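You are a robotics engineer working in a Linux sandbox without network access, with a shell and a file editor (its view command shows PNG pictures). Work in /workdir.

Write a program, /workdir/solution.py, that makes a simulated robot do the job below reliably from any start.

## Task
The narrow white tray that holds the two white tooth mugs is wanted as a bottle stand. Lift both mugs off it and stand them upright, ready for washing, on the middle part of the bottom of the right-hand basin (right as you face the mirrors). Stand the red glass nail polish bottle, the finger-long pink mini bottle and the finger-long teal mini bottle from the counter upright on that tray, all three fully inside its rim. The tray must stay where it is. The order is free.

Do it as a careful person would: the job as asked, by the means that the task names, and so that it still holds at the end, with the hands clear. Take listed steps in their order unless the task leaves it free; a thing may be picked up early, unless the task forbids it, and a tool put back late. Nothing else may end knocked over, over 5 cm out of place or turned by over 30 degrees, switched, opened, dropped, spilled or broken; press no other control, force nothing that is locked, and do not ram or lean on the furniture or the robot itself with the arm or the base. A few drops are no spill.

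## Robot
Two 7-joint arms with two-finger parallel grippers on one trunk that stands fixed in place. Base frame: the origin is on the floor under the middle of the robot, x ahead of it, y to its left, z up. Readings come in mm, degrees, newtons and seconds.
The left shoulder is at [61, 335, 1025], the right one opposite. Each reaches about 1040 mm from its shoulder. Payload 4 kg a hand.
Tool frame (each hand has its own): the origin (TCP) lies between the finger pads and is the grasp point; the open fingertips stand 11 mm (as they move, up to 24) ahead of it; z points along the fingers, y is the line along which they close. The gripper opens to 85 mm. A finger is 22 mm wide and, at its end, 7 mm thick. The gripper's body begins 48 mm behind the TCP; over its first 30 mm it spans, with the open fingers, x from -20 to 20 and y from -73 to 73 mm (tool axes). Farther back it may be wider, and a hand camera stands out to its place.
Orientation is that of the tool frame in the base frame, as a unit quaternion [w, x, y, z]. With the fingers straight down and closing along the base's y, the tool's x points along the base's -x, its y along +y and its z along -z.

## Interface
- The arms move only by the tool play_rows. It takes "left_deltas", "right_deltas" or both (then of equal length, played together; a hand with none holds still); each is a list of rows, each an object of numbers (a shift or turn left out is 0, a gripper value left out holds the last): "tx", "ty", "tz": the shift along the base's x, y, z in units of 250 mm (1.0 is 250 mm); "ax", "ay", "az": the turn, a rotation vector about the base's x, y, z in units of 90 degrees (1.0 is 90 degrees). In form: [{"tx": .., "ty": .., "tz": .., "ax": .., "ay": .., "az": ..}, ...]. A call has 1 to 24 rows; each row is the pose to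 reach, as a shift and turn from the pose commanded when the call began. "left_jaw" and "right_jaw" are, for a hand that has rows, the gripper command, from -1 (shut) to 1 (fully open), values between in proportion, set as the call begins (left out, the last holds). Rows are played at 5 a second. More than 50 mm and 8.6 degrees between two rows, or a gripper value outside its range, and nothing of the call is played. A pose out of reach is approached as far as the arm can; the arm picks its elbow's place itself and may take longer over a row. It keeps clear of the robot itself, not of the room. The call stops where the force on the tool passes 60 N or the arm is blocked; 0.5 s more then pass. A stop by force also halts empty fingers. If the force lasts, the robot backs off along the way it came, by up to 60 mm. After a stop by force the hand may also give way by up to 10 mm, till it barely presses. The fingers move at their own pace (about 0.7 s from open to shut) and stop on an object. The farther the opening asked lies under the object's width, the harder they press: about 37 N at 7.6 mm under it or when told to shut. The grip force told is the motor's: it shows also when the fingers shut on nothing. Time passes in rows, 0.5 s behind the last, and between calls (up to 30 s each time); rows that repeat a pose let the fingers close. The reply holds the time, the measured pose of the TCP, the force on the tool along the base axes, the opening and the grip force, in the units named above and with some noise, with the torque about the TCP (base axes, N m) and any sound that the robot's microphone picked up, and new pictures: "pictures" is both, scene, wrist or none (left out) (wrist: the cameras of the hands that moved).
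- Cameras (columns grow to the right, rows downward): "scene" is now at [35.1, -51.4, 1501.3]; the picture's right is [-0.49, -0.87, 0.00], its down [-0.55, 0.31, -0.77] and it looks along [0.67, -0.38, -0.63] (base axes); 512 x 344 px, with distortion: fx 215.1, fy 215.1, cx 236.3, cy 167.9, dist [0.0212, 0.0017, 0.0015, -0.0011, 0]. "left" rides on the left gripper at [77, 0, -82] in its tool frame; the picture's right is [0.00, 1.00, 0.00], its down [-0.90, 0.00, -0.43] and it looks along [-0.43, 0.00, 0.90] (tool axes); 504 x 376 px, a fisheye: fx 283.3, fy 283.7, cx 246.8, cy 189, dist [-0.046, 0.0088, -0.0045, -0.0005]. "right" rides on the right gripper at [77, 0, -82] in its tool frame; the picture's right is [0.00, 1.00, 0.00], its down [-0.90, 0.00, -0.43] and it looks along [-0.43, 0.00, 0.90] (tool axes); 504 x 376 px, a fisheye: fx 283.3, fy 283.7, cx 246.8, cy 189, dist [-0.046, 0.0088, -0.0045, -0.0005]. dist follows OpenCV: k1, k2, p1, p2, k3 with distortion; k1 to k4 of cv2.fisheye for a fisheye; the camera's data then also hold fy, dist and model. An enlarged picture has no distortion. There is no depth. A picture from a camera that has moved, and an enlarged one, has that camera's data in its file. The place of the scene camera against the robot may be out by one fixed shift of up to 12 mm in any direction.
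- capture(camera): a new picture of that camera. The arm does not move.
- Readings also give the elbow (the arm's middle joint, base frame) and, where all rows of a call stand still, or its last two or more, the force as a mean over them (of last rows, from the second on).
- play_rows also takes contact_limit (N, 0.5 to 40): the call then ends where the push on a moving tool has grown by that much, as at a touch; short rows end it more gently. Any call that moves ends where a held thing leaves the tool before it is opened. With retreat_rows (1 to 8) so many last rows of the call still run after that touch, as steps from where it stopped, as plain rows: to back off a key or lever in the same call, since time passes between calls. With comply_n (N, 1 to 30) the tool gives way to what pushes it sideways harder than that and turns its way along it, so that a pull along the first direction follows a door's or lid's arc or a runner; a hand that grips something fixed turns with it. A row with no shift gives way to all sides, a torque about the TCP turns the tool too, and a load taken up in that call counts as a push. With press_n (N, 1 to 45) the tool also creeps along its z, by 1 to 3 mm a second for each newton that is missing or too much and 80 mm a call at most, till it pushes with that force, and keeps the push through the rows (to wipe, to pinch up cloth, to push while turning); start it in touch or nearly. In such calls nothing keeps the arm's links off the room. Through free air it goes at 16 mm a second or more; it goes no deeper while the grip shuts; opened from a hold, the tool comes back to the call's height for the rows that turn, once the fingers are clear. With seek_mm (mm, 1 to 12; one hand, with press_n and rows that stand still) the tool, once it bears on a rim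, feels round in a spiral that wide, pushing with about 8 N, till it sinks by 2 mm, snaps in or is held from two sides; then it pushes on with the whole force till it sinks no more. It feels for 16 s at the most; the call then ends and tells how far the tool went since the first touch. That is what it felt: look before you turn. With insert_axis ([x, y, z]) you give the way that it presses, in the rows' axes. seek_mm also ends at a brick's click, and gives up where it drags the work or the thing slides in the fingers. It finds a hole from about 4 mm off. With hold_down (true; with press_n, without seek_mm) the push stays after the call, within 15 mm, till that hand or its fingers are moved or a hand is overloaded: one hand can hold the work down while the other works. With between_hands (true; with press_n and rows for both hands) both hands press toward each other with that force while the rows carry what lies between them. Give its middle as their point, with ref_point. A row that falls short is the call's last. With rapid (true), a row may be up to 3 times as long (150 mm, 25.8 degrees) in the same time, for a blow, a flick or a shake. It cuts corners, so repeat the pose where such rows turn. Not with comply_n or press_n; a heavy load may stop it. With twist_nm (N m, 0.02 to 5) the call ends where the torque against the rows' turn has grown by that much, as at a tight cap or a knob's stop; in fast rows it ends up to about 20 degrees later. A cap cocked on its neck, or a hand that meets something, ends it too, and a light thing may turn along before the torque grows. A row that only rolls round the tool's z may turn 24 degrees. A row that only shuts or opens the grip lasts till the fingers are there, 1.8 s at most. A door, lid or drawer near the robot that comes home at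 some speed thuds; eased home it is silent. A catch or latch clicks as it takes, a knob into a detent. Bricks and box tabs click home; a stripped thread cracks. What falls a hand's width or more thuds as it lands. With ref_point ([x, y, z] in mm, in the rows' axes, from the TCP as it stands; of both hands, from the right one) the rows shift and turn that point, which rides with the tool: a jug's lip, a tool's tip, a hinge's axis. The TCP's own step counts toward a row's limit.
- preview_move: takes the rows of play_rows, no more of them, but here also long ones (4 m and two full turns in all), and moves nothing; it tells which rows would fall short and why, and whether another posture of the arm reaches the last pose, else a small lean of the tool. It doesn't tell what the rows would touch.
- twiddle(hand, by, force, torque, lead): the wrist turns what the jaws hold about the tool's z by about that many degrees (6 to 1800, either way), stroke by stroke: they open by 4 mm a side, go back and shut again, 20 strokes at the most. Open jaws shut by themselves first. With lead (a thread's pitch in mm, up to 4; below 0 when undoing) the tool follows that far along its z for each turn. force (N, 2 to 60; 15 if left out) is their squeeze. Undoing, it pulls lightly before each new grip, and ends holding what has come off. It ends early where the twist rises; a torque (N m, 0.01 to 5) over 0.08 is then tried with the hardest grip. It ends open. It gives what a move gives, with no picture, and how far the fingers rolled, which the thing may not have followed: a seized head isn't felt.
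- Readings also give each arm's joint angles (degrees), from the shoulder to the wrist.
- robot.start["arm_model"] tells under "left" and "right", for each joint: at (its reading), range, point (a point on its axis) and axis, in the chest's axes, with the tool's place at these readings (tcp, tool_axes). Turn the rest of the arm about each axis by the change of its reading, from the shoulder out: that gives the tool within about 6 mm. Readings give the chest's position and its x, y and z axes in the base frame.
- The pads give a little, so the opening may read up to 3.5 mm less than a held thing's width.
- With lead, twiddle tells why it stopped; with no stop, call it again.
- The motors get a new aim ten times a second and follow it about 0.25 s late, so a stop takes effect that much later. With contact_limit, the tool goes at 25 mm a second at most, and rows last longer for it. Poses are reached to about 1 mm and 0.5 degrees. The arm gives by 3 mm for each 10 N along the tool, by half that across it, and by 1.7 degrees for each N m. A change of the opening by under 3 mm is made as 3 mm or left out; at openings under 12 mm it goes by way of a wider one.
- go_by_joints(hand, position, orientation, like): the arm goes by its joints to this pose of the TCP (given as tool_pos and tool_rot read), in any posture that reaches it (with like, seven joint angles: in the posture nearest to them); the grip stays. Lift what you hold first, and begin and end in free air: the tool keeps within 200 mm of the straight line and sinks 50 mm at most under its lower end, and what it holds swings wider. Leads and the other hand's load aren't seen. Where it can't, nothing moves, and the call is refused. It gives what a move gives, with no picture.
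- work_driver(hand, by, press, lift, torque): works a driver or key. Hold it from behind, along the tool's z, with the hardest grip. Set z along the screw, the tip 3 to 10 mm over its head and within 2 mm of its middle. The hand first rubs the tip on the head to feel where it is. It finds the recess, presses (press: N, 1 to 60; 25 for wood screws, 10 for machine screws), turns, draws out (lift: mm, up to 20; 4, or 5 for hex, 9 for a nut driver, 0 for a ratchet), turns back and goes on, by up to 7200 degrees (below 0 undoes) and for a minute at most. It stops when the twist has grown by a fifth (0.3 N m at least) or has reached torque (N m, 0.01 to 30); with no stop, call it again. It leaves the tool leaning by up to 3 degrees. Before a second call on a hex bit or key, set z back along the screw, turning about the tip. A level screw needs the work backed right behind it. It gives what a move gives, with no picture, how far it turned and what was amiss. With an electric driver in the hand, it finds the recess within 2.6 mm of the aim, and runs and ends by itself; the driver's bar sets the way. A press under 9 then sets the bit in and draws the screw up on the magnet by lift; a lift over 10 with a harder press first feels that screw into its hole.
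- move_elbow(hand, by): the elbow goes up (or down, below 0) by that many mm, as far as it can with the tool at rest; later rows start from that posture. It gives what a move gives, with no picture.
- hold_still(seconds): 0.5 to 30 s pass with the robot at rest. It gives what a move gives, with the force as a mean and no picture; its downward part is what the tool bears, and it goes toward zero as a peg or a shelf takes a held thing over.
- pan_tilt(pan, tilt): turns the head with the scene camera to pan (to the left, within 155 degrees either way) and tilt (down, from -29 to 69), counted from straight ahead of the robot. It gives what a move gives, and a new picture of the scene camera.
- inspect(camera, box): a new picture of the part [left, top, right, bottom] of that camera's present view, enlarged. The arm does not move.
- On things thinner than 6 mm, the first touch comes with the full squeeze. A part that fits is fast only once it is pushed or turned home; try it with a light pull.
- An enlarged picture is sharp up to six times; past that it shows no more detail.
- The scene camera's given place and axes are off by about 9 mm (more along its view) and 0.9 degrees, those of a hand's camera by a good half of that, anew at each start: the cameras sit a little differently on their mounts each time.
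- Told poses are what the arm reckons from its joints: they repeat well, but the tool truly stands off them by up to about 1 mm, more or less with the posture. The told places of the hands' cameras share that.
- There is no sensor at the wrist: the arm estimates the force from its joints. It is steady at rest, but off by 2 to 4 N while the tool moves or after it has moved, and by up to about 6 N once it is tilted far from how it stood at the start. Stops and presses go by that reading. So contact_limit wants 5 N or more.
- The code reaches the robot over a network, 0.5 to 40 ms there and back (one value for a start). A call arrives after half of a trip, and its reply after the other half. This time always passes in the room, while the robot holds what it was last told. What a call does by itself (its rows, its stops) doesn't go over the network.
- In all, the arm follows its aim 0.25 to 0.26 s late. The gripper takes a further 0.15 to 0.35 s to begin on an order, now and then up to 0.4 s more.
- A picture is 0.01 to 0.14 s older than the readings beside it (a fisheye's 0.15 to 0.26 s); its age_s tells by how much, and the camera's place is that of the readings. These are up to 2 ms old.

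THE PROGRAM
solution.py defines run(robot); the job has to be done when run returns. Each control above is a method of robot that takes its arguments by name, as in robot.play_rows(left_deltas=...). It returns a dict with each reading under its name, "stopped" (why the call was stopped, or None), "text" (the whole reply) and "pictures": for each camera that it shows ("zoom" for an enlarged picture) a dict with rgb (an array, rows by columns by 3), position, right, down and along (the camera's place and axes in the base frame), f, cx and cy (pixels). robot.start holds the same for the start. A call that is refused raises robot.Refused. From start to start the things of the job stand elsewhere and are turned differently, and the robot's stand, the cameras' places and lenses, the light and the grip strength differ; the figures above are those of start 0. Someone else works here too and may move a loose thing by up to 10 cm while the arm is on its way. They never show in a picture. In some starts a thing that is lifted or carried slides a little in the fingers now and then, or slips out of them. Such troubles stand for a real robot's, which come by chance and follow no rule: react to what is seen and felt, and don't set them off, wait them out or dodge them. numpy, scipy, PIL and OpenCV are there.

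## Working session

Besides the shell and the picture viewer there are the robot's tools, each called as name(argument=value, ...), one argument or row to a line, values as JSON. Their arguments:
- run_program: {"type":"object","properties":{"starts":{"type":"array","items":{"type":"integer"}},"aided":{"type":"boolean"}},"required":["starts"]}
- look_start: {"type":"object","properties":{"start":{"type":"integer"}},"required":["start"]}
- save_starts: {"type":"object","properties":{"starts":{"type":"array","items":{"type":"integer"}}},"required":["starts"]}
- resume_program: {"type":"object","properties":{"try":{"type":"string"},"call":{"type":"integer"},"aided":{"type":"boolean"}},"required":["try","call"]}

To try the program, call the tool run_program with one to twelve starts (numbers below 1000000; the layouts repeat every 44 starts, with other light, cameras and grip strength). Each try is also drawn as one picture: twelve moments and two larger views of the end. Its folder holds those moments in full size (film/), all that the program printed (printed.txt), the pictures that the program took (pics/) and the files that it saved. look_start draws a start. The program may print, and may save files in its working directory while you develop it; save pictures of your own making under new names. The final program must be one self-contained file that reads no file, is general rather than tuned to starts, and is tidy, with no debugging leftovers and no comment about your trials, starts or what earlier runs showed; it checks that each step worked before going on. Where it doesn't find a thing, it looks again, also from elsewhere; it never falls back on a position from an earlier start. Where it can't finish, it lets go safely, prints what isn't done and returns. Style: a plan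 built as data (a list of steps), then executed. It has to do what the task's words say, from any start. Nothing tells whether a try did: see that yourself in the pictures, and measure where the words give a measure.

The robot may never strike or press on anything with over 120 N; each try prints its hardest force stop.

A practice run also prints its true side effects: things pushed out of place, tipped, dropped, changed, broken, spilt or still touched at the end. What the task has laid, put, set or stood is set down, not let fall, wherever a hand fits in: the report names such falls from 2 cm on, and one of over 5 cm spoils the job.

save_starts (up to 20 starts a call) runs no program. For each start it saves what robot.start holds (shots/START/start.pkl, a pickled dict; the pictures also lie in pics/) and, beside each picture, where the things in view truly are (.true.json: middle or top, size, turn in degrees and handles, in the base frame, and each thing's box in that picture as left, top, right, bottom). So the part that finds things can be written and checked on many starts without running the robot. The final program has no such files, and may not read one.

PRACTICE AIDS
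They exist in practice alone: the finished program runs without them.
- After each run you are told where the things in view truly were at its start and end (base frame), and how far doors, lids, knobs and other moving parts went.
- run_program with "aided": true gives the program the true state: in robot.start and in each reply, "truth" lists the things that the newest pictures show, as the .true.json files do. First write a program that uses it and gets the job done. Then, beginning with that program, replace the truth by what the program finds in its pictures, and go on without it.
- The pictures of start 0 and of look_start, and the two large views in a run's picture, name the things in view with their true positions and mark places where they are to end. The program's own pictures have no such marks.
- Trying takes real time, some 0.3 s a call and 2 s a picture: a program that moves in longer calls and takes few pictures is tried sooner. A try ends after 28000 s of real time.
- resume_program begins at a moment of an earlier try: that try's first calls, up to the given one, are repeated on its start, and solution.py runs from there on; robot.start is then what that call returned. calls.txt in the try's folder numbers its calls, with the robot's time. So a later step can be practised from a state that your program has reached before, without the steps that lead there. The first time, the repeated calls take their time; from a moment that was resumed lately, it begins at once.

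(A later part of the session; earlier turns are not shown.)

View /workdir/v/a.png

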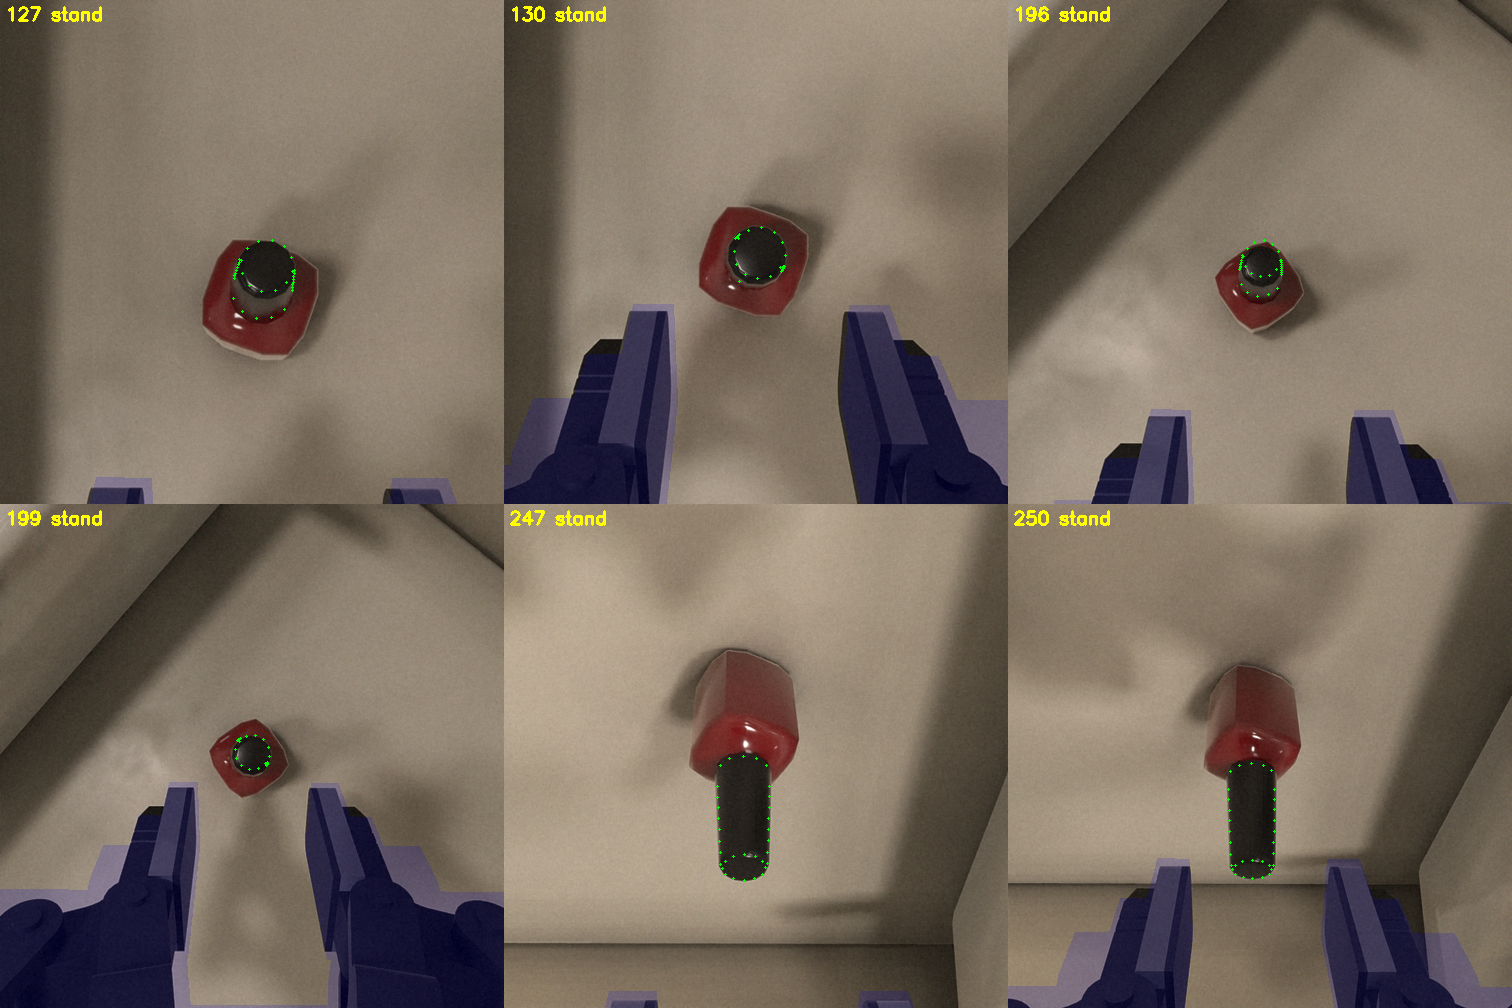

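```bash
cd /workdir && cat src/d_find.py src/e_space.py
```

```text
# ---------------------------------------------------------------- finding the basin

def circle(centre, radius, count, first=(1, 0, 0), second=(0, 1, 0), span=(0, 360)):
    angles = np.radians(np.linspace(*span, count, endpoint=False) + (span[1] - span[0]) / count / 2)[:, None]
    return (centre + radius * (np.cos(angles) * first + np.sin(angles) * second),
            np.cos(angles) * second - np.sin(angles) * first)


def basin_outline(step, v=0.0):
    points, tangents = rounded_box((BASIN_BACK_U - BASIN_FRONT_U) / 2, BASIN_HALF_V, 40.0, LEDGE_Z - 3, step)
    points = points + [(BASIN_BACK_U + BASIN_FRONT_U) / 2, v, 0]
    return joined([(points, tangents), circle(PLUG + [0, v, 0], 31.0, round(400 / step))])


def vanity_outline(step):
    pieces = [basin_outline(step), basin_outline(2 * step, OTHER_BASIN_V)]
    for v, coarse in zip(MIRROR_VS, (1, 2)):
        pieces.append(circle(np.array([MIRROR_U, v, MIRROR_ROUND_Z]), MIRROR_RADIUS - 3,
                             round(1000 / step / coarse), (0, 1, 0), (0, 0, 1), (170, 370)))
    pieces.append(line([COUNTER_FRONT_U, -800, COUNTER_Z - 50], [COUNTER_FRONT_U, 800, COUNTER_Z - 50], round(800 / step)))
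    return joined(pieces)


def find_vanity(view):
    """The right-hand basin's frame in a wide picture (view: base frame), and how well it fits."""
    grey = cv2.GaussianBlur(view.rgb.mean(2), (0, 0), 1.5)
    dark = ramp(grey / np.median(grey), 0.7, 0.5)
    towel = np.c_[np.full(9, 200.0), grid([225, 260, 295], [1100, 1170, 1240])]

    def scorer(step):
        points, tangents = vanity_outline(step)

        def score(guesses, blur):
            placed, along = laid_out(points, guesses), laid_out(tangents, guesses, shift=False)
            cue = 0.12 * view.sample(dark, view.project(laid_out(towel, guesses))).mean(1)
            if guesses.shape[1] == 3:
                return view.match(placed, along, 1.0, blur) + cue
            placed = placed + guesses[:, None, 3:4] * UP
            turns = view.pose.turn @ from_vector(np.c_[guesses[:, 4:], np.zeros(len(guesses))])
            return (view.match((placed - view.pose.place) @ turns, along @ turns, 1.0, blur, local=True) + cue
                    - 0.003 * np.square(guesses[:, 3:] / [12, 0.6, 0.6]).sum(1))
        return score

    guesses = grid(np.arange(0, 1000, 18), np.arange(-900, 901, 18), np.arange(-44, 45, 4))
    distance = np.hypot(guesses[:, 0], guesses[:, 1])
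    guesses = guesses[(distance > 480) & (distance < 950)]
    guesses[:, 2] += np.degrees(np.arctan2(guesses[:, 1], guesses[:, 0]))
    fine = scorer(20)
    fits = [polish_guess(fine, np.r_[guess, 0, 0, 0], [10, 10, 2, 8, 0.4, 0.4], (3.0, 2.0, 1.4, 1.0))
            for guess in peaks(guesses, in_chunks(scorer(50), guesses, 3.5), [50, 50, 10], 8)]
    guess, quality = max(fits, key=lambda fit: fit[1])
    return flat_pose(*guess[:3]), quality


def refit_basin(view):
    """A correction of the basin's frame from a close picture (view: the frame believed so far)."""
    points, tangents = basin_outline(10)

    def score(guesses, blur):
        return view.match(laid_out(points, guesses), laid_out(tangents, guesses, shift=False), 1.0, blur)

    steps = np.arange(-65, 66, 5)
    guesses = grid(steps, steps, np.arange(-6, 6.1, 1.2))
    guess, quality = polish_guess(score, guesses[in_chunks(score, guesses, 3.0).argmax()], [3, 3, 0.7], (3.0, 2.0, 1.5))
    return flat_pose(*guess), quality


# ---------------------------------------------------------------- finding the things

def colour_maps(view):
    """For each colour name, how much each pixel looks like it, with the white furniture as the reference."""
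    if not view.colours:
        rgb = cv2.GaussianBlur(view.rgb, (0, 0), 1.0)
        some = rgb[::3, ::3].reshape(-1, 3)
        light = some.mean(1)
        white = np.median(some[(light >= np.percentile(light, 65)) & (light <= np.percentile(light, 95))], 0)
        logs = np.log((rgb + 8) / (white + 8))
        red, blue, level = logs[..., 0] - logs[..., 1], logs[..., 2] - logs[..., 1], logs.mean(2)
        grey = ramp(np.hypot(red, blue), 0.24, 0.14)
        view.colours = {
            "teal": ramp(red, -0.14, -0.28) * ramp(np.abs(blue - 0.04) + 0.25 * red, 0.1, 0.02),
            "pink": ramp(red, 0.1, 0.2) * ramp(blue - 0.1 * red, -0.01, 0.03) * ramp(level + 0.5 * red, -0.8, -0.55)
                    * ramp(red, 0.95, 0.75),
            "red": ramp(red, 0.22, 0.38) * ramp(level, -0.35, -0.55) * ramp(blue - 0.15 * red, 0.08, 0.02),
            "dark": ramp(level, -0.6, -0.9),
            "pale": ramp(level, -0.85, -0.55) * grey,
        }
    return view.colours


class Facing:
    """A round thing at many guesses, each with axes toward the eye, to the side and along the thing."""

    def __init__(self, view, shape, feet, axes):
        self.view, self.shape, self.feet = view, shape, np.float32(feet)[:, None]
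        to_eye = view.pose.place - feet
        self.eye_height = np.float32((to_eye * axes).sum(1, keepdims=True))
        front = to_eye - axes * self.eye_height + 1e-4
        self.distance = np.float32(np.linalg.norm(front, axis=1, keepdims=True))
        self.axes = np.float32(np.stack([unit(front), np.cross(axes, unit(front)), axes], 1))

    def stack(self, *parts):
        return np.stack(np.broadcast_arrays(*parts, self.distance)[:3], -1).astype(np.float32)

    def off_axis(self, points, height):
        """How far from the axis the eye's ray to each point passes this height; endless if it ends before."""
        part = (self.eye_height - height) / (self.eye_height - points[..., 2] + 1e-4)
        off = np.hypot(self.distance + part * (points[..., 0] - self.distance), part * points[..., 1])
        return np.where((part > 0) & (part < 1) & (np.abs(points[..., 2] - height) > 3), off, np.inf)

    def uncovered(self, points):
        return np.all([self.off_axis(points, height) > radius for height, radius in self.shape.sections], 0)

    def outline(self):
        """Points and tangents of its edges, and how much each of them counts."""
        points, tangents, shown = [], [], []
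        for low, high, low_radius, high_radius in self.shape.flanks:
            count = round((high - low) / 3.5)
            heights, radii = np.linspace(low, high, count), np.linspace(low_radius, high_radius, count)
            flare = (high_radius - low_radius) / (high - low)
            front = np.clip((low_radius + flare * (self.eye_height - low)) / self.distance, -0.95, 0.95)
            for side in (np.sqrt(1 - front ** 2), -np.sqrt(1 - front ** 2)):
                points.append(self.stack(radii * front, radii * side, heights))
                tangents.append(self.stack(flare * front, flare * side, np.ones(count)))
                shown.append(self.uncovered(points[-1]))
        for height, radius, facing, weight in self.shape.rings:
            angles = np.linspace(-np.pi, np.pi, max(12, round(1.3 * radius)), endpoint=False)
            points.append(self.stack(radius * np.cos(angles), radius * np.sin(angles), height))
            tangents.append(self.stack(-np.sin(angles), np.cos(angles), 0))
            if facing == "inside":
                shown.append(weight * (self.off_axis(points[-1], self.shape.height) < self.shape.bore - 1))
            else:
                whole = {"up": self.eye_height > height, "down": self.eye_height < height, "out": False}[facing]
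                near_half = np.cos(angles) > radius / self.distance + 0.1
                shown.append(weight * ((near_half | whole) & self.uncovered(points[-1])))
        return self.feet + np.concatenate(points, 1) @ self.axes, np.concatenate(tangents, 1) @ self.axes, np.concatenate(shown, 1)

    def edge_match(self, blur):
        return self.view.match(*self.outline(), blur, foreshorten=True)

    def colour_match(self):
        """How well its colour bands show, with none of the main colour beside them."""
        view, maps = self.view, colour_maps(self.view)
        total = weights = 1e-6
        for colour, low, high, radius, weight in self.shape.bands:
            heights, across = grid(np.linspace(low, high, 3), [-0.6, 0, 0.6]).T
            points = self.stack(radius * np.sqrt(1 - across ** 2), radius * across, heights)
            local = view.local(self.feet + points @ self.axes)
            pixels = view.lens(local)
            seen = view.sees(pixels, local) * self.uncovered(points) * (self.distance > radius)
            value = (view.sample(maps[colour], pixels) * seen).mean(1)
            if colour == self.shape.bands[0][0] and colour != "pale":
                beside = self.stack(0, (radius + 8) * np.sign(across + 0.1), heights)
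                value -= 0.8 * (view.sample(maps[colour], view.project(self.feet + beside @ self.axes)) * seen).mean(1)
            total, weights = total + weight * value, weights + weight * (0.7 * seen.mean(1) + 0.3)
        return total / weights


def fit_thing(view, shape, placing, guesses, spread, tries=3):
    """The best pose of a thing, its edge match and its colour match; placing maps guesses to feet and axes."""
    def score(some, blur):
        facing = Facing(view, shape, *placing(some))
        return facing.edge_match(blur) + shape.colour_weight * facing.colour_match()

    spread = np.asarray(spread, float)
    colours = in_chunks(lambda some: Facing(view, shape, *placing(some)).colour_match(), guesses)
    guesses = guesses[colours >= min(0.3, np.sort(colours)[-min(200, len(colours))])]
    scale = view.pixels_per_mm(placing(guesses)[0].mean(0))
    wide = float(np.clip(0.7 * spread[0] * scale, 1.5, 5.0))
    starts = peaks(guesses, in_chunks(score, guesses, wide), 4 * spread, tries)
    fits = [polish_guess(score, start, spread, (wide, (wide + 1.2) / 2, 1.2), 100) for start in starts]
    feet, axes = placing(max(fits, key=lambda fit: fit[1])[0][None])
    facing = Facing(view, shape, feet, axes)
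    return axis_pose(feet[0], axes[0]), float(facing.edge_match(1.2)[0]), float(facing.colour_match()[0])


def axis_pose(foot, axis):
    """The frame of a round thing: z along its axis and, unless it stands upright, y level."""
    level = np.cross(UP, axis)
    level = unit(level) if np.linalg.norm(level) > 0.02 else unit(np.cross(axis, [1.0, 0, 0]))
    return Pose(np.array(foot, float), np.stack([np.cross(level, axis), level, axis], 1))


def hide_thing(view, shape, pose, depth=None):
    for low, high, radius in shape.solids:
        view.hide(pose.apply(np.concatenate([circle(UP * height, radius + 1, 24)[0] for height in (low, high)])), depth)


def tray_outline():
    length, width, corner = TRAY_HALF_LENGTH, TRAY_HALF_WIDTH, TRAY_CORNER
    rings = [rounded_box(length - inset, width - inset, corner - inset, z, 6.0)
             for inset, z in ((0.3, TRAY_RIM_Z - 0.5), (TRAY_WALL, TRAY_RIM_Z - 0.3), (2.5, LEDGE_Z))]
    return (*joined(rings), np.concatenate([np.full(len(ring[0]), i == 2) for i, ring in enumerate(rings)]))


def fit_tray(view, guesses):
    """The tray's pose (x along its length) among guesses of (u, v, yaw), and how well it fits."""
    points, tangents, underside = tray_outline()

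    def score(some, blur):
        placed, along = laid_out(points, some), laid_out(tangents, some, shift=False)
        facing = (np.cross(along, UP) * (view.pose.place - placed)).sum(2) > 0
        return view.match(placed, along, facing | ~underside, blur)

    wide = float(np.clip(2.2 * view.pixels_per_mm(np.r_[guesses[:, :2].mean(0), TRAY_RIM_Z]), 1.5, 5.0))
    fits = [polish_guess(score, start, [3, 3, 4], (wide, (wide + 1.2) / 2, 1.2), 120)
            for start in peaks(guesses, in_chunks(score, guesses, wide), [10, 10, 15], 5)]
    guess, quality = max(fits, key=lambda fit: fit[1])
    return flat_pose(*guess, z=TRAY_FLOOR_Z), quality


# ---------------------------------------------------------------- room to move in

FURNITURE_BOXES = (
    ((COUNTER_FRONT_U, -1200, 0), (400, 1200, COUNTER_Z)),
    ((WALL_U, -1200, 0), (400, 1200, 2500)),
    ((-1500, -1300, 0), (400, -1100, 2500)),
    ((-1500, 1020, 0), (400, 1200, 2500)),
    ((BASIN_FRONT_U, OTHER_BASIN_V - BASIN_HALF_V, 0), (400, 1200, LEDGE_Z)),
    ((100, OTHER_BASIN_V - 160, 0), (400, 1200, 1100)),
    ((-105, BASIN_HALF_V, 0), (400, 1200, 860)),           # a rag between the basins
    ((COUNTER_FRONT_U, -1200, 0), (400, -635, 905)),       # a hair dryer and other clutter
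    ((170, -1200, 0), (400, -680, 1100)),
)
FURNITURE_RODS = (
    ((170, -5, 1006), (105, -5, 1002), 12),                # the tap's spout and lever
    ((105, -5, 1002), (80, -5, 980), 12),
    ((175, -5, 1052), (132, -5, 1048), 12),
    ((200, -100, 935), (235, -335, 935), 14),              # a squeegee on the ledge
    ((220, -215, 940), (283, -225, 1105), 16),
    ((248, -596, 825), (248, -660, 825), 25),              # the dryer's plug
)
HOLLOW_PROFILES = (                                        # outward direction, then (distance, z) from foot to rim
    ((-1, 0), ((0, BOTTOM_Z), (72, BOTTOM_Z), (92, 860), (100, LEDGE_Z))),
    ((1, 0), ((100, BOTTOM_Z), (122, 860), (LEDGE_FRONT_U, LEDGE_Z))),
    *(((0, side), ((160, BOTTOM_Z), (211, 857), (278, LEDGE_Z))) for side in (-1, 1)),
)
TOWEL_HOOK = np.array([270.0, 268.0, 1490.0])
TOWEL_HEM = np.array([[280, 158, 1116], [226, 171, 996], [158, 222, 1068], [190, 298, 1062],
                      [277, 315, 982], [283, 366, 1102]], float)
TOWEL_WAIST = np.array([[280, 190, 1240], [225, 195, 1240], [165, 235, 1240], [149, 307, 1239],
                        [240, 325, 1240], [283, 340, 1240]], float)


def to_box(points, low, high):
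    outside = np.maximum(np.float32(low) - points, points - np.float32(high))
    return np.sqrt(np.square(np.maximum(outside, 0)).sum(-1)) + np.minimum(outside.max(-1), 0)


def to_rod(points, start, end, radius):
    offset, along = points - np.float32(start), np.float32(end) - np.float32(start)
    offset = offset - np.clip(offset @ along / (along @ along), 0, 1)[..., None] * along
    return np.sqrt(np.square(offset).sum(-1)) - radius


def to_cylinder(points, low, high, radius, bore=-np.inf):
    from_axis = np.hypot(points[..., 0], points[..., 1])
    radial = np.maximum(from_axis - radius, bore - from_axis)
    axial = np.maximum(low - points[..., 2], points[..., 2] - high)
    return np.hypot(np.maximum(radial, 0), np.maximum(axial, 0)) + np.minimum(np.maximum(radial, axial), 0)


def hollow_walls():
    """The planes that bound the basin's hollow, as inward normals and offsets."""
    normals, offsets = [], []
    for outward, profile in HOLLOW_PROFILES:
        for (near, low), (far, high) in zip(profile, profile[1:]):
            normals.append(unit(np.r_[np.multiply(outward, low - high), far - near]))
            offsets.append(normals[-1] @ np.r_[np.multiply(outward, near), low])
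    return np.float32(normals), np.float32(offsets)


def to_furniture(points):
    normals, offsets = hollow_walls()
    block = to_box(points, (BASIN_FRONT_U + 5, 5 - BASIN_HALF_V, 0), (BASIN_BACK_U, BASIN_HALF_V - 5, LEDGE_Z - 5)) - 5
    parts = [np.maximum(block, (points @ normals.T - offsets).min(-1)),
             to_cylinder(points - np.float32(PLUG), -40, 4, 33), to_cylinder(points - np.float32(TAP), -10, 143, 25)]
    parts += [to_box(points, *box) for box in FURNITURE_BOXES] + [to_rod(points, *rod) for rod in FURNITURE_RODS]
    for v in MIRROR_VS:
        beside = np.hypot(points[..., 1] - v, np.maximum(MIRROR_ROUND_Z - points[..., 2], 0)) - MIRROR_RADIUS
        parts.append(np.maximum(beside, MIRROR_U - points[..., 0]))
    return np.min(parts, 0)


def towel_sheet():
    """Points all over the towel that hangs between the mirrors."""
    hem, waist = (np.concatenate([np.linspace(a, b, 16) for a, b in zip(ring, ring[1:])])
                  for ring in (TOWEL_HEM, TOWEL_WAIST))
    return np.concatenate([np.linspace(hem, waist, 24), np.linspace(waist, TOWEL_HOOK, 12)]).reshape(-1, 3)


class DistanceField:
    """A distance function, tabulated inside a box."""

    def __init__(self, exact, low, high, step):
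        self.exact, self.low, self.step = exact, np.float32(low), step
        axes = [np.arange(a, b, step) for a, b in zip(low, high)]
        self.table = np.stack([exact(np.float32(grid([u], *axes[1:]))) for u in axes[0]]).reshape([len(a) for a in axes])

    def __call__(self, points):
        cells = (points - self.low) / self.step
        values = map_coordinates(self.table, np.moveaxis(cells, -1, 0), order=1, cval=np.nan)
        beyond = np.isnan(values)
        if beyond.any():
            values[beyond] = self.exact(points[beyond])
        return values


@functools.cache
def furniture_field():
    return DistanceField(to_furniture, (-500, -800, 790), (310, 560, 1460), 7.0)


@functools.cache
def towel_field():
    sheet = cKDTree(towel_sheet())
    near = DistanceField(lambda points: np.minimum(sheet.query(points, distance_upper_bound=100)[0], 100),
                         (50, 60, 890), (310, 470, 1560), 7.0)
    near.exact = lambda points: 100.0
    return near


def finger_tip(width):
    """How far the fingertips stand ahead of the grasp point."""
    return np.sqrt(57.5 ** 2 - (width / 2 - 5.5) ** 2) - 33


def finger_balls(width):
    """Balls (x, y, z, radius; tool frame) that fill both fingers at this opening."""
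    half, tip = width / 2, finger_tip(width)
    balls = [(x, half + 3.5, tip - back, 3.5) for x in (-7.5, 0, 7.5) for back in (3.5, 11, 19)]
    balls += [(x, half + 6.5, tip - back, 6.5) for x in (-4.5, 4.5) for back in (22, 32)]
    balls += [(x, half + 8, tip - 44.5, 7) for x in (-12, 0, 12)]
    balls += [(x, y, z, 9) for x in (-5, 5) for y, z in np.linspace((half + 25.7, tip - 51), (30 + 0.4 * width, -85), 3)]
    balls += [(x, half / 2 + 10, tip / 2 - 60, 7) for x in (-12, 12)]
    return np.float32(balls + [(x, -y, z, radius) for x, y, z, radius in balls])


def finger_blocks(width):
    """The corners of blocks (tool frame) that cover what the hand's own camera sees of it."""
    half, tip = width / 2, finger_tip(width)
    blocks = [grid([-11, 11], [half, half + 7], [tip, tip - 38]),
              grid([-7, 7], [half + 6, half + 14], [tip - 10, tip - 50]),
              np.r_[grid([-20, 20], [half + 1, half + 15], [tip - 38, tip - 48]), grid([-20, 20], [5, 20], [-85])],
              np.r_[grid([-14, 14], [half + 8, half + 34], [tip - 44, tip - 54]), grid([-14, 14], [25, 40 + 0.4 * width], [-88])],
              grid([-20, 20], [0, 28], [-48, -85])]
    return blocks + [block * [1, -1, 1] for block in blocks]


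BODY_BALLS = np.float32(
    [(x, y, -62, 14) for x in (-6, 6) for y in (-16, 16)]
    + [(0, y, -100, 34) for y in (-10, 10)] + [(0, 0, z, 42) for z in (-130, -160)]
    + [(0, 0, z, 48) for z in (-195, -230, -270, -309)]
    + [(-42, y, z, 14) for y in (-10, 10) for z in (-74, -95)]
    + [(x, y, z, 15) for x in (70, 86) for y in (-12, 12) for z in (-77, -92)] + [(50, 0, -105, 20)]
    + [(60, y, -165, 24) for y in (-25, 0, 25)])


def hand_balls(*widths):
    return np.concatenate([finger_balls(width) for width in widths] + [BODY_BALLS])


def thing_balls(shape, pose):
    """Balls that line a thing's surface."""
    balls = []
    for low, high, radius in shape.solids:
        size = min(radius, 8.0)
        for height in np.linspace(low + size, high - size, max(2, round((high - low) / 18))):
            ring = circle(UP * height, radius - size, max(1, round((radius - size) / 2)))[0]
            balls.append(np.c_[pose.apply(ring), np.full(len(ring), size)])
    return np.float32(np.concatenate(balls))


def carried(balls, places, turns):
    """The balls' middles under each of many poses."""
    return balls[:, :3] @ np.swapaxes(np.float32(turns), -1, -2) + np.float32(places)[..., None, :]


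def to_thing(points, shape, pose):
    local = (points - np.float32(pose.place)) @ np.float32(pose.turn)
    return np.min([to_cylinder(local, *solid, shape.bore) for solid in shape.solids], 0)


@dataclass
class Scene:
    """What is known of the loose things."""
    things: dict = field(default_factory=dict)
    tray: Pose = None
    failures: list = field(default_factory=list)           # tool poses at which something went wrong

    def moved(self, name, pose=None):
        """A copy with that thing at another pose, or taken away."""
        things = {other: place for other, place in self.things.items() if other != name}
        return replace(self, things=things if pose is None else {**things, name: pose})

    def gaps(self, points, radii):
        """For each hard thing, the least gap between it and each set of balls."""
        gaps = [furniture_field()(points)] + [to_thing(points, SHAPES[name], pose) for name, pose in self.things.items()]
        if self.tray is not None:
            local = (points - np.float32(self.tray.place)) @ np.float32(self.tray.turn)
            corner = np.array([TRAY_HALF_LENGTH, TRAY_HALF_WIDTH, TRAY_RIM_Z - TRAY_FLOOR_Z])
            gaps[0] = np.minimum(gaps[0], to_box(local, -corner, corner))
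        return np.array([(gap - radii).min(-1) for gap in gaps])

    def risk(self, balls, places, turns):
        """What it costs to have these balls at each pose: little in free air, more in the towel, most near hard things."""
        points = carried(balls, places, turns)
        gaps, cloth = self.gaps(points, balls[:, 3]), (towel_field()(points) - balls[:, 3]).min(-1)
        hard = np.where(gaps > 1.0, 14 * np.exp(-np.maximum(gaps, 0) / 6), np.inf)
        return hard.sum(0) + np.square(np.maximum(15 - cloth, 0) / 14)
```

```bash
cd /workdir && cat src/f_joints.py src/g_visit.py
```

```text
# ---------------------------------------------------------------- postures and routes

UPPER_ARM, FOREARM, WRIST_TO_TOOL = 420.8, 314.4, 309.4
JOINT_LOW = np.array([-175, -126, -175, 2, -175, -117, -175])
JOINT_HIGH = np.array([175, 126, 175, 145, 175, 117, 175])
JOINT_SIGNS = {"left": np.array([-1, 1, 1, 1, 1, 1, 1]), "right": np.array([1, 1, -1, 1, -1, 1, -1])}
JOINT_WEIGHTS = np.array([1, 1, 1, 1, 0.6, 0.6, 0.4]) / 70
TOOL_FLIP = np.diag([-1.0, -1.0, 1.0])
ELBOW_SWINGS = np.arange(-20.0, 81.0, 10.0)                # outward from straight up, about the line to the wrist


def azimuth(vectors):
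    return np.degrees(np.arctan2(vectors[..., 1], vectors[..., 0]))


def polar(vectors):
    return np.degrees(np.arccos(np.clip(vectors[..., 2], -1, 1)))


class Linkage:
    """One arm's geometry, with shoulder and wrist taken as ball joints."""

    def __init__(self, side, chest):
        self.side, self.outward, self.chest = side, 1 if side == "left" else -1, chest
        self.mount = chest @ flat_pose(60, 330 * self.outward)

    def postures(self, places, turns, swings=ELBOW_SWINGS):
        """Joint angles and their strain for each tool pose, bend of the wrist and swing of the elbow."""
        turns = self.mount.turn.T @ turns
        wrist = (places - self.mount.place) @ self.mount.turn - WRIST_TO_TOOL * turns[..., 2]
        span, axis = np.linalg.norm(wrist, axis=-1, keepdims=True), unit(wrist)
        along = np.minimum((UPPER_ARM ** 2 - FOREARM ** 2 + span ** 2) / (2 * span), UPPER_ARM - 0.01)
        up = unit(UP - axis[:, 2:] * axis) * np.sqrt(UPPER_ARM ** 2 - along ** 2)
        swing = np.radians(swings)[:, None]
        elbow = (along * axis)[:, None] + np.cos(swing) * up[:, None] + np.sin(swing) * self.outward * np.cross(up, axis)[:, None]
        q1, q2 = azimuth(elbow), polar(elbow / UPPER_ARM)
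        upper = about_z(q1) @ about_y(q2)
        forearm = np.einsum("...ji,...j->...i", upper, unit(wrist[:, None] - elbow))
        q3, q4 = azimuth(forearm), polar(forearm)
        rest = np.swapaxes(upper @ about_z(q3) @ about_y(q4), -1, -2) @ (turns @ TOOL_FLIP)[:, None]
        sets = [(q1, q2, q3, q4, azimuth(bend * rest[..., 2]), bend * polar(rest[..., 2]),
                 azimuth(bend * rest[..., 2, :] * [-1, 1, 1])) for bend in (1, -1)]
        angles = np.stack([np.stack(each, -1) for each in sets], 1) * JOINT_SIGNS[self.side]
        margin = np.minimum(angles - JOINT_LOW, JOINT_HIGH - angles)
        strain = (3 * np.square(ramp(margin, 22, 0)).sum(-1) + 3 * np.square(ramp(angles[..., 3], 35, 10))
                  + 2 * np.square(ramp(np.abs(angles[..., [1, 5]]), 20, 0)).sum(-1)
                  + np.square((swings - 30) / 70))
        trunk = self.trunk_gap(self.mount.apply(elbow), self.mount.apply(wrist)[:, None])[:, None]
        return angles, np.where((margin.min(-1) > 4) & (angles[..., 3] > 12) & (trunk > 0), strain, np.inf)

    def frames(self, angles):
        """Elbow, wrist, tool place and tool turn for each set of joint angles."""
        q = np.moveaxis(angles * JOINT_SIGNS[self.side], -1, 0)
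        turn = self.mount.turn @ about_z(q[0]) @ about_y(q[1])
        elbow = self.mount.place + UPPER_ARM * turn[..., 2]
        turn = turn @ about_z(q[2]) @ about_y(q[3])
        wrist = elbow + FOREARM * turn[..., 2]
        turn = turn @ about_z(q[4]) @ about_y(q[5]) @ about_z(q[6]) @ TOOL_FLIP
        return elbow, wrist, wrist + WRIST_TO_TOOL * turn[..., 2], turn

    def trunk_gap(self, *points):
        ends = self.chest.apply([[0, 0, -400], [30, 0, 480]])
        return functools.reduce(np.minimum, [to_rod(some, *ends, 160) for some in points])

    def links(self, angles):
        """The arm as rods."""
        joints = [self.mount.place, *(part[0] for part in self.frames(np.array([angles]))[:3])]
        return list(zip(joints, joints[1:], (55, 55, 85)))


@dataclass
class Stop:
    """A tool pose with a posture that reaches it."""
    pose: Pose
    angles: np.ndarray
    strain: float = 0.0


def over_the_edge(places):
    """How near a carried thing is to being over the floor, from 0 to 2."""
    return 2 * ramp(places[..., 0], -30, -120)


def joint_distance(some, others):
    return np.linalg.norm((some - others) * np.float32(JOINT_WEIGHTS), axis=-1)


def stops_at(linkage, poses, swings=ELBOW_SWINGS, most_strain=6.0):
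    places, turns = np.array([pose.place for pose in poses]), np.array([pose.turn for pose in poses])
    angles, strain = linkage.postures(places, turns, swings)
    return [Stop(poses[at[0]], angles[at], strain[at]) for at in zip(*np.nonzero(strain < most_strain))]


class Router:
    """Finds a chain of moves by the joints through free air."""

    def __init__(self, linkage, scene, balls, other_links, load=None):
        self.linkage, self.scene, self.balls, self.other_links, self.load = linkage, scene, balls, other_links, load

    def gaps(self, elbows, wrists, places, turns):
        points = carried(self.balls, places, turns)
        arm = np.float32(np.swapaxes(np.linspace(elbows, wrists, 6), 0, 1))
        points, radii = np.concatenate([points, arm], 1), np.r_[self.balls[:, 3], [55] * 6]
        others = np.min([to_rod(points, *link) for link in self.other_links] + [towel_field()(points)], 0)
        return np.minimum(self.scene.gaps(points, radii).min(0), (others - radii).min(-1))

    def leg_costs(self, start, ends):
        """What the legs from one set of joint angles to many cost; infinite where the tool would swing too wide."""
        elbows, wrists, places, turns = self.linkage.frames(np.linspace(start, ends, 7))
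        offsets, along = places - places[0], unit(places[-1] - places[0])
        ahead = np.clip((offsets * along).sum(-1), 0, np.linalg.norm(offsets[-1], axis=-1))
        stray = np.linalg.norm(offsets - ahead[..., None] * along, axis=-1).max(0)
        sink = places[[0, -1], :, 2].min(0) - places[..., 2].min(0)
        fine = (stray < 150) & (sink < 30) & (self.linkage.trunk_gap(elbows, wrists, places).min(0) > -20)
        costs = joint_distance(start, ends) + stray / 100
        if self.load is not None:
            lean = polar(turns @ self.load.turn[:, 2])
            lean = lean.max(0) - lean[[0, -1]].max(0)
            fine &= stray < 100
            costs += lean / 20 + 4 * (start[5] * ends[:, 5] < 0) + over_the_edge(places).mean(0)
            costs += 2 * ramp(places[..., 2], 1040, 1240).mean(0)
        return np.where(fine, costs, np.inf)

    def is_free(self, start, end):
        """Whether a leg keeps well clear of everything; near its ends it need only be as clear as they are."""
        parts = np.linspace(0, 1, int(np.clip(np.abs(end.angles - start.angles).max() / 3, 6, 45)))[:, None]
        elbows, wrists, places, turns = self.linkage.frames(start.angles + parts * (end.angles - start.angles))
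        places = places + (1 - parts) * (start.pose.place - places[0])
        gaps = self.gaps(elbows, wrists, places, turns)
        gone = np.r_[0, np.cumsum(np.linalg.norm(np.diff(places, axis=0), axis=1))]
        return (gaps >= np.minimum(28, np.minimum(gaps[0] + 0.1 * gone, gaps[-1] + 0.1 * (gone[-1] - gone)) - 1)).all()

    def hubs(self, first, last):
        """Stops in open air: near the ends of the route, between them and along the front of the basin."""
        poses = [pose.shifted(by) for pose in (first, last) for by in ([0, 0, 90], [-90, 0, 30], [-90, 0, 120])]
        for part, u, z in itertools.product((0.25, 0.5, 0.75), (-20, 50), (1030, 1090)):
            between = first.toward(last, part)
            poses.append(Pose(np.array([u, between.place[1], z]), between.turn))
        turns = [about_z(spin) @ pose.turn for pose in (first, last) for spin in (-90, -45, 0, 45, 90)]
        if self.load is None:
            turns += [tool_turn(heading, 0) for heading in (0, 90, 180, 270)]
        places = grid([-150, -20], [-450, -300, -150, 0, 150], [1050, 1150])
        poses += [Pose(place, turn) for place in places for turn in turns]
        return self.in_the_open(stops_at(self.linkage, poses, np.array([0.0, 30.0, 60.0])))

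    def in_the_open(self, stops):
        if not stops:
            return []
        gaps = self.gaps(*self.linkage.frames(np.array([stop.angles for stop in stops])))
        return [stop for stop, gap in zip(stops, gaps) if gap > 32]

    def route(self, start, goals):
        """The stops on the cheapest way to any of the goals, or None."""
        nodes = [start] + goals + self.hubs(start.pose, goals[0].pose)
        angles, ends = np.array([node.angles for node in nodes]), slice(1, 1 + len(goals))
        entry = np.array([node.strain * (1.0 if i <= len(goals) else 0.2) for i, node in enumerate(nodes)]) + 0.7
        ahead = 1.6 * (joint_distance(angles[:, None], angles[ends]) + entry[ends]).min(1)
        ahead[ends] = 0
        queue, before = [(0.0, 0.0, 0, 0)], {}
        for _ in range(4000):
            if not queue or len(before) > 250:
                break
            _, cost, node, parent = heapq.heappop(queue)
            if node in before or (node and not self.is_free(nodes[parent], nodes[node])):
                continue
            before[node] = parent
            if 1 <= node <= len(goals):
                chain = [node]
                while before[chain[0]]:
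                    chain.insert(0, before[chain[0]])
                return [nodes[i] for i in chain]
            costs = cost + self.leg_costs(angles[node], angles) + entry
            for i in np.flatnonzero(np.isfinite(costs)):
                heapq.heappush(queue, (costs[i] + ahead[i], costs[i], i, node))
        return None


# ---------------------------------------------------------------- how to take and leave a thing

FULL_OPENING = 85.0
HEADINGS = np.arange(-180.0, 180.0, 10.0)
GRIP_TILTS = (0, 15, -15, 30, -30, 38, -38, 46, -46, 54, -54, 62)
OUT = np.array([-1.0, 0.0, 0.0])
LIFT = 22.0


def upright(pose):
    return pose.turn[2, 2] > 0.97


@dataclass
class Grip:
    """A way to hold a thing: its pose in the tool frame, and the opening when shut on it."""
    held: Pose
    width: float
    play: float
    surcharge: float = 0.0

    def opening(self, taking):
        """How wide the fingers stand when they come or go."""
        return self.width + self.play * (1.0 if taking else 0.7)


def loaded_balls(shape, grip):
    """The hand with its load; the load counts as a little slimmer, since it may start out close to something."""
    return np.r_[hand_balls(grip.width), thing_balls(shape, grip.held) - np.float32([0, 0, 0, 3])]


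def rim_grip(tilt, side):
    """One finger inside a mug and one outside, with the pads along its slightly slanting wall."""
    depth, lean = 19.0, np.radians(tilt)
    span = 11 * (np.cos(lean) + 1 / np.cos(lean)) + depth * abs(np.tan(lean))
    inner = np.sqrt(MUG.bore ** 2 - span ** 2 / 4)
    width, turn = MUG.radius - inner, from_vector([-2.5 * side, 0, 0]) @ tool_turn(0, tilt)
    tip = np.array([np.sign(tilt) * (span / 2 - 11 * np.cos(lean)), side * (inner + width / 2 - 0.8), MUG.height - depth])
    return Grip(Pose(tip - finger_tip(width) * turn[:, 2], turn).inverse(), width, 17.0, 4.0)


def cap_grip(shape, tilt):
    """The fingertips on a bottle's cap."""
    width, turn = 2 * shape.solids[1][2], tool_turn(0, tilt)
    touch = np.array([3 * np.sign(tilt), 0, shape.height - 6])
    return Grip(Pose(touch - (finger_tip(width) - 8) * turn[:, 2], turn).inverse(), width, shape.play, 9.0)


def grips_for(shape, pose):
    """The grips to choose from; a thin thing that lies is held by the fingertips."""
    if not upright(pose):
        height, width = shape.solids[0][1] * 0.62, min(2 * shape.radius, MUG.grip_width)
        return [Grip(Pose(UP * height + np.sign(tilt) * OUT * depth, tool_turn(0, tilt)).inverse(), width, 22.0, depth / 6)
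                for tilt in (46, -46, 54, -54, 62, -62) for depth in (0, 8, 12, 15)]
    grips = [Grip(Pose(UP * shape.grip_height, tool_turn(0, tilt)).inverse(), shape.grip_width, shape.play)
             for tilt in GRIP_TILTS]
    if shape is MUG:
        return grips + [rim_grip(tilt, side) for tilt in (18, -18, 27, -27, 36, -36) for side in (-1, 1)]
    return grips + [cap_grip(shape, tilt) for tilt in (8, -8, 20, -20)]


def empty_ways(tool):
    """Paths (shifts from the grasp) by which open fingers may leave a thing."""
    back = -tool.turn[:, 2]
    firsts = [65 * unit(back + lean) for lean in (0, 2 * back * [1, 1, 0], 1.2 * UP)]
    return [np.array([first, first + then]) for first in firsts for then in (first, 90 * OUT + 20 * UP, 80 * UP)]


def loaded_ways(tool):
    """Paths by which a held thing may leave its place; all begin straight up."""
    back = -tool.turn[:, 2]
    slants = [unit(back + 2 * back * [1, 1, 0]), back, unit(OUT + back * [1, 1, 0]) + 0.3 * UP]
    slants += [about_z(aside) @ OUT + 0.4 * UP for aside in (-12, 12)]
    ways = [(LIFT * UP, 125 * slant) for slant in slants]
    ways += [(60 * UP, 70 * UP), (60 * UP, 90 * back), (95 * UP, 90 * OUT + 10 * UP)]
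    return [np.array([first, first + then]) for first, then in ways]


def along_ways(ways, start):
    return np.array([np.r_[np.linspace(start, first, 4), np.linspace(first, last, 8)[1:]] for first, last in ways])


@dataclass
class Visit:
    """The tool's pose at a thing's place, with the paths and postures for coming and going."""
    cost: float
    side: str
    grip: Grip
    tool: Pose
    empty_way: np.ndarray
    loaded_way: np.ndarray
    entries: list
    exit: Stop


class Site:
    """All the ways in which a hand may take a thing from one pose, or leave it there.

    Its tables run over hand, grip, heading and the wrist's bend. Their costs start out as hopeful guesses and
    are worked out one by one, as far as needed.
    """

    def __init__(self, linkages, scene, name, pose, grips, taking):
        self.linkages, self.scene, self.shape = linkages, scene.moved(name), SHAPES[name]
        self.pose, self.grips, self.taking, self.visits = pose, grips, taking, {}
        spins, tools = pose.turn @ about_z(HEADINGS), [grip.held.inverse() for grip in grips]
        self.places = np.array([pose.place + spins @ tool.place for tool in tools])
        self.turns = np.array([spins @ tool.turn for tool in tools])
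        risk = np.array([self.scene.risk(hand_balls(grip.width, grip.opening(taking)), places, turns)
                         + grip.surcharge / 2 for grip, places, turns in zip(grips, self.places, self.turns)])
        risk += np.square(polar(-self.turns[..., 2]) / 70)
        for tool in scene.failures:
            if np.linalg.norm(tool.place - pose.place) < 100:
                risk += 8 * ramp((self.turns * tool.turn).sum((2, 3)), 2.7, 2.95)
        wrists = self.places - WRIST_TO_TOOL * self.turns[..., 2]
        spans = np.array([np.linalg.norm(wrists - linkage.mount.place, axis=-1) for linkage in linkages])
        self.bounds = np.where(spans < UPPER_ARM + FOREARM - 4, risk, np.inf)
        self.known = np.zeros(self.bounds.shape + (2,), bool)

    def tables(self):
        costs, postures = np.full(self.known.shape, np.inf, np.float32), np.zeros(self.known.shape + (7,), np.float32)
        for hand, linkage in enumerate(self.linkages):
            some = self.bounds[hand] < 60
            if some.any():
                angles, strain = linkage.postures(self.places[some], self.turns[some], ELBOW_SWINGS[1::2])
                costs[hand, some] = self.bounds[hand, some][:, None] + strain.min(2)
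                postures[hand, some] = np.take_along_axis(angles, strain.argmin(2)[..., None, None], 2)[:, :, 0]
        return costs, postures

    def hopes(self):
        """The table of costs; the more have been worked out, the less is hoped of the rest."""
        tried = len(self.visits)
        return self.tables[0] + np.float32(np.where(self.known, 0, 0.8 + 0.12 * tried if tried < 150 else np.inf))

    def way_costs(self, tool, shifts, balls):
        places = tool.place + shifts
        risk = self.scene.risk(balls, places, tool.turn)
        room = self.scene.gaps(carried(balls, places[:, -1], tool.turn), balls[:, 3]).min(0)
        return np.where(room > 12, 0.5 * risk.mean(1) + 0.3 * risk.max(1) + 2 * risk[:, -1], np.inf)

    def way_postures(self, linkage, tool, shifts, bend):
        """For each way and posture, the joint angles at its end and the strain along it."""
        places = tool.place + np.concatenate([0 * shifts[:, :1], shifts[:, [3, 7, 10]]], 1)
        angles, strain = linkage.postures(places.reshape(-1, 3), np.broadcast_to(tool.turn, (4 * len(places), 3, 3)))
        angles, strain = angles[:, bend].reshape(len(places), 4, -1, 7), strain[:, bend].reshape(len(places), 4, -1)
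        return angles[:, -1], strain.max(1) + np.square(np.abs(np.diff(angles, axis=1)).max((1, 3)) / 35)

    def work_out(self, hand, index, heading, bend):
        tool, grip = Pose(self.places[index, heading], self.turns[index, heading]), self.grips[index]
        ways = empty_ways(tool), loaded_ways(tool)
        shifts = along_ways(ways[0], -16 * tool.turn[:, 2]), along_ways(ways[1], LIFT * UP)
        balls = hand_balls(grip.opening(self.taking)), loaded_balls(self.shape, grip)
        costs = [self.way_costs(tool, *each) for each in zip(shifts, balls)]
        points = carried(balls[0], tool.place + shifts[0], tool.turn)
        gaps = (to_thing(points, self.shape, self.pose) - balls[0][:, 3]).min(-1)
        costs[0] += np.where(gaps.min(1) > 2, ramp(gaps[:, -1], 35, 10), np.inf) + 0.02 * np.arange(len(gaps))
        costs[1] += over_the_edge(self.pose.place + shifts[1][:, -1])
        angles, strains = zip(*(self.way_postures(self.linkages[hand], tool, each, bend) for each in shifts))
        totals = [cost[:, None] + 0.5 * strain for cost, strain in zip(costs, strains)]
        total = totals[0].min(0) + totals[1].min(0)
        best = total.argmin()
        picks = [each[:, best].argmin() for each in totals]
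        strain = np.maximum(strains[0][picks[0]], strains[1][picks[1]])
        ends = [[Stop(tool.shifted(ways[i][pick][-1]), posture, load) for posture, load in zip(angles[i][pick], strain)]
                for i, pick in enumerate(picks)]
        coming, going = ends if self.taking else ends[::-1]
        cost = self.bounds[hand, index, heading] + total[best] if strain[best] < 12 else np.inf
        return Visit(cost, self.linkages[hand].side, grip, tool, ways[0][picks[0]], ways[1][picks[1]],
                     [stop for stop in coming if stop.strain < strain[best] + 2], going[best])

    def visit(self, choice):
        if choice not in self.visits:
            self.visits[choice] = self.work_out(*choice)
            self.tables[0][choice], self.known[choice] = self.visits[choice].cost, True
        return self.visits[choice]

    def options(self, extra=0.0):
        """Its visits, the cheapest first."""
        extra = np.zeros(self.known.shape) + extra
        while np.isfinite((totals := self.hopes() + extra).min()):
            choice = np.unravel_index(totals.argmin(), totals.shape)
            if self.known[choice]:
                extra[choice] = np.inf
                yield self.visits[choice]
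            self.visit(choice)

    def options_from(self, angles):
        """The same for one arm with one grip that comes from these joint angles."""
        postures, axis = self.tables[1], self.grips[0].held.turn[:, 2]
        halfway = self.linkages[0].frames((postures + angles) / 2)[3] @ axis
        return self.options(joint_distance(postures, angles) + np.maximum(polar(halfway) - 15, 0) / 8
                            + 12 * (postures[..., 5] * angles[5] < 0))

    def least_bound(self):
        return self.bounds.min()

    def least_cost(self):
        return next((visit.cost for visit in self.options()), np.inf)


def carrying_costs(source, target):
    """For each pair of visits, the joints' way from one to the other and how far the thing leans halfway."""
    starts, ends = np.broadcast_arrays(source.tables[1][:, :, :, None], target.tables[1][:, :, None])
    costs = np.full(starts.shape[:-1], np.inf, np.float32)
    axes, lean = np.array([grip.held.turn[:, 2] for grip in source.grips]), polar(source.pose.turn[:, 2])
    for hand, linkage in enumerate(source.linkages):
        some = np.isfinite(source.tables[0][hand, :, :, None] + target.tables[0][hand, :, None])
        start, end = starts[hand][some], ends[hand][some]
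        halfway = np.einsum("nij,nj->ni", linkage.frames((start + end) / 2)[3], axes[some.nonzero()[0]])
        costs[hand][some] = joint_distance(start, end) + np.maximum(polar(halfway) - lean - 15, 0) / 8
    return costs


def transfers(source, target, limit=np.inf):
    """Costs under limit and pairs of visits with one hand, one grip and one bend of the wrist; the cheapest first."""
    if source.least_bound() + target.least_bound() >= limit:
        return
    way = carrying_costs(source, target)
    while (totals := source.hopes()[:, :, :, None] + target.hopes()[:, :, None] + way).min() < limit:
        choice = hand, index, first, last, bend = np.unravel_index(totals.argmin(), totals.shape)
        take, leave = (hand, index, first, bend), (hand, index, last, bend)
        if source.known[take] and target.known[leave]:
            way[choice] = np.inf
            yield float(totals[choice]), source.visit(take), target.visit(leave)
        if np.isfinite(target.visit(leave).cost):
            source.visit(take)
```

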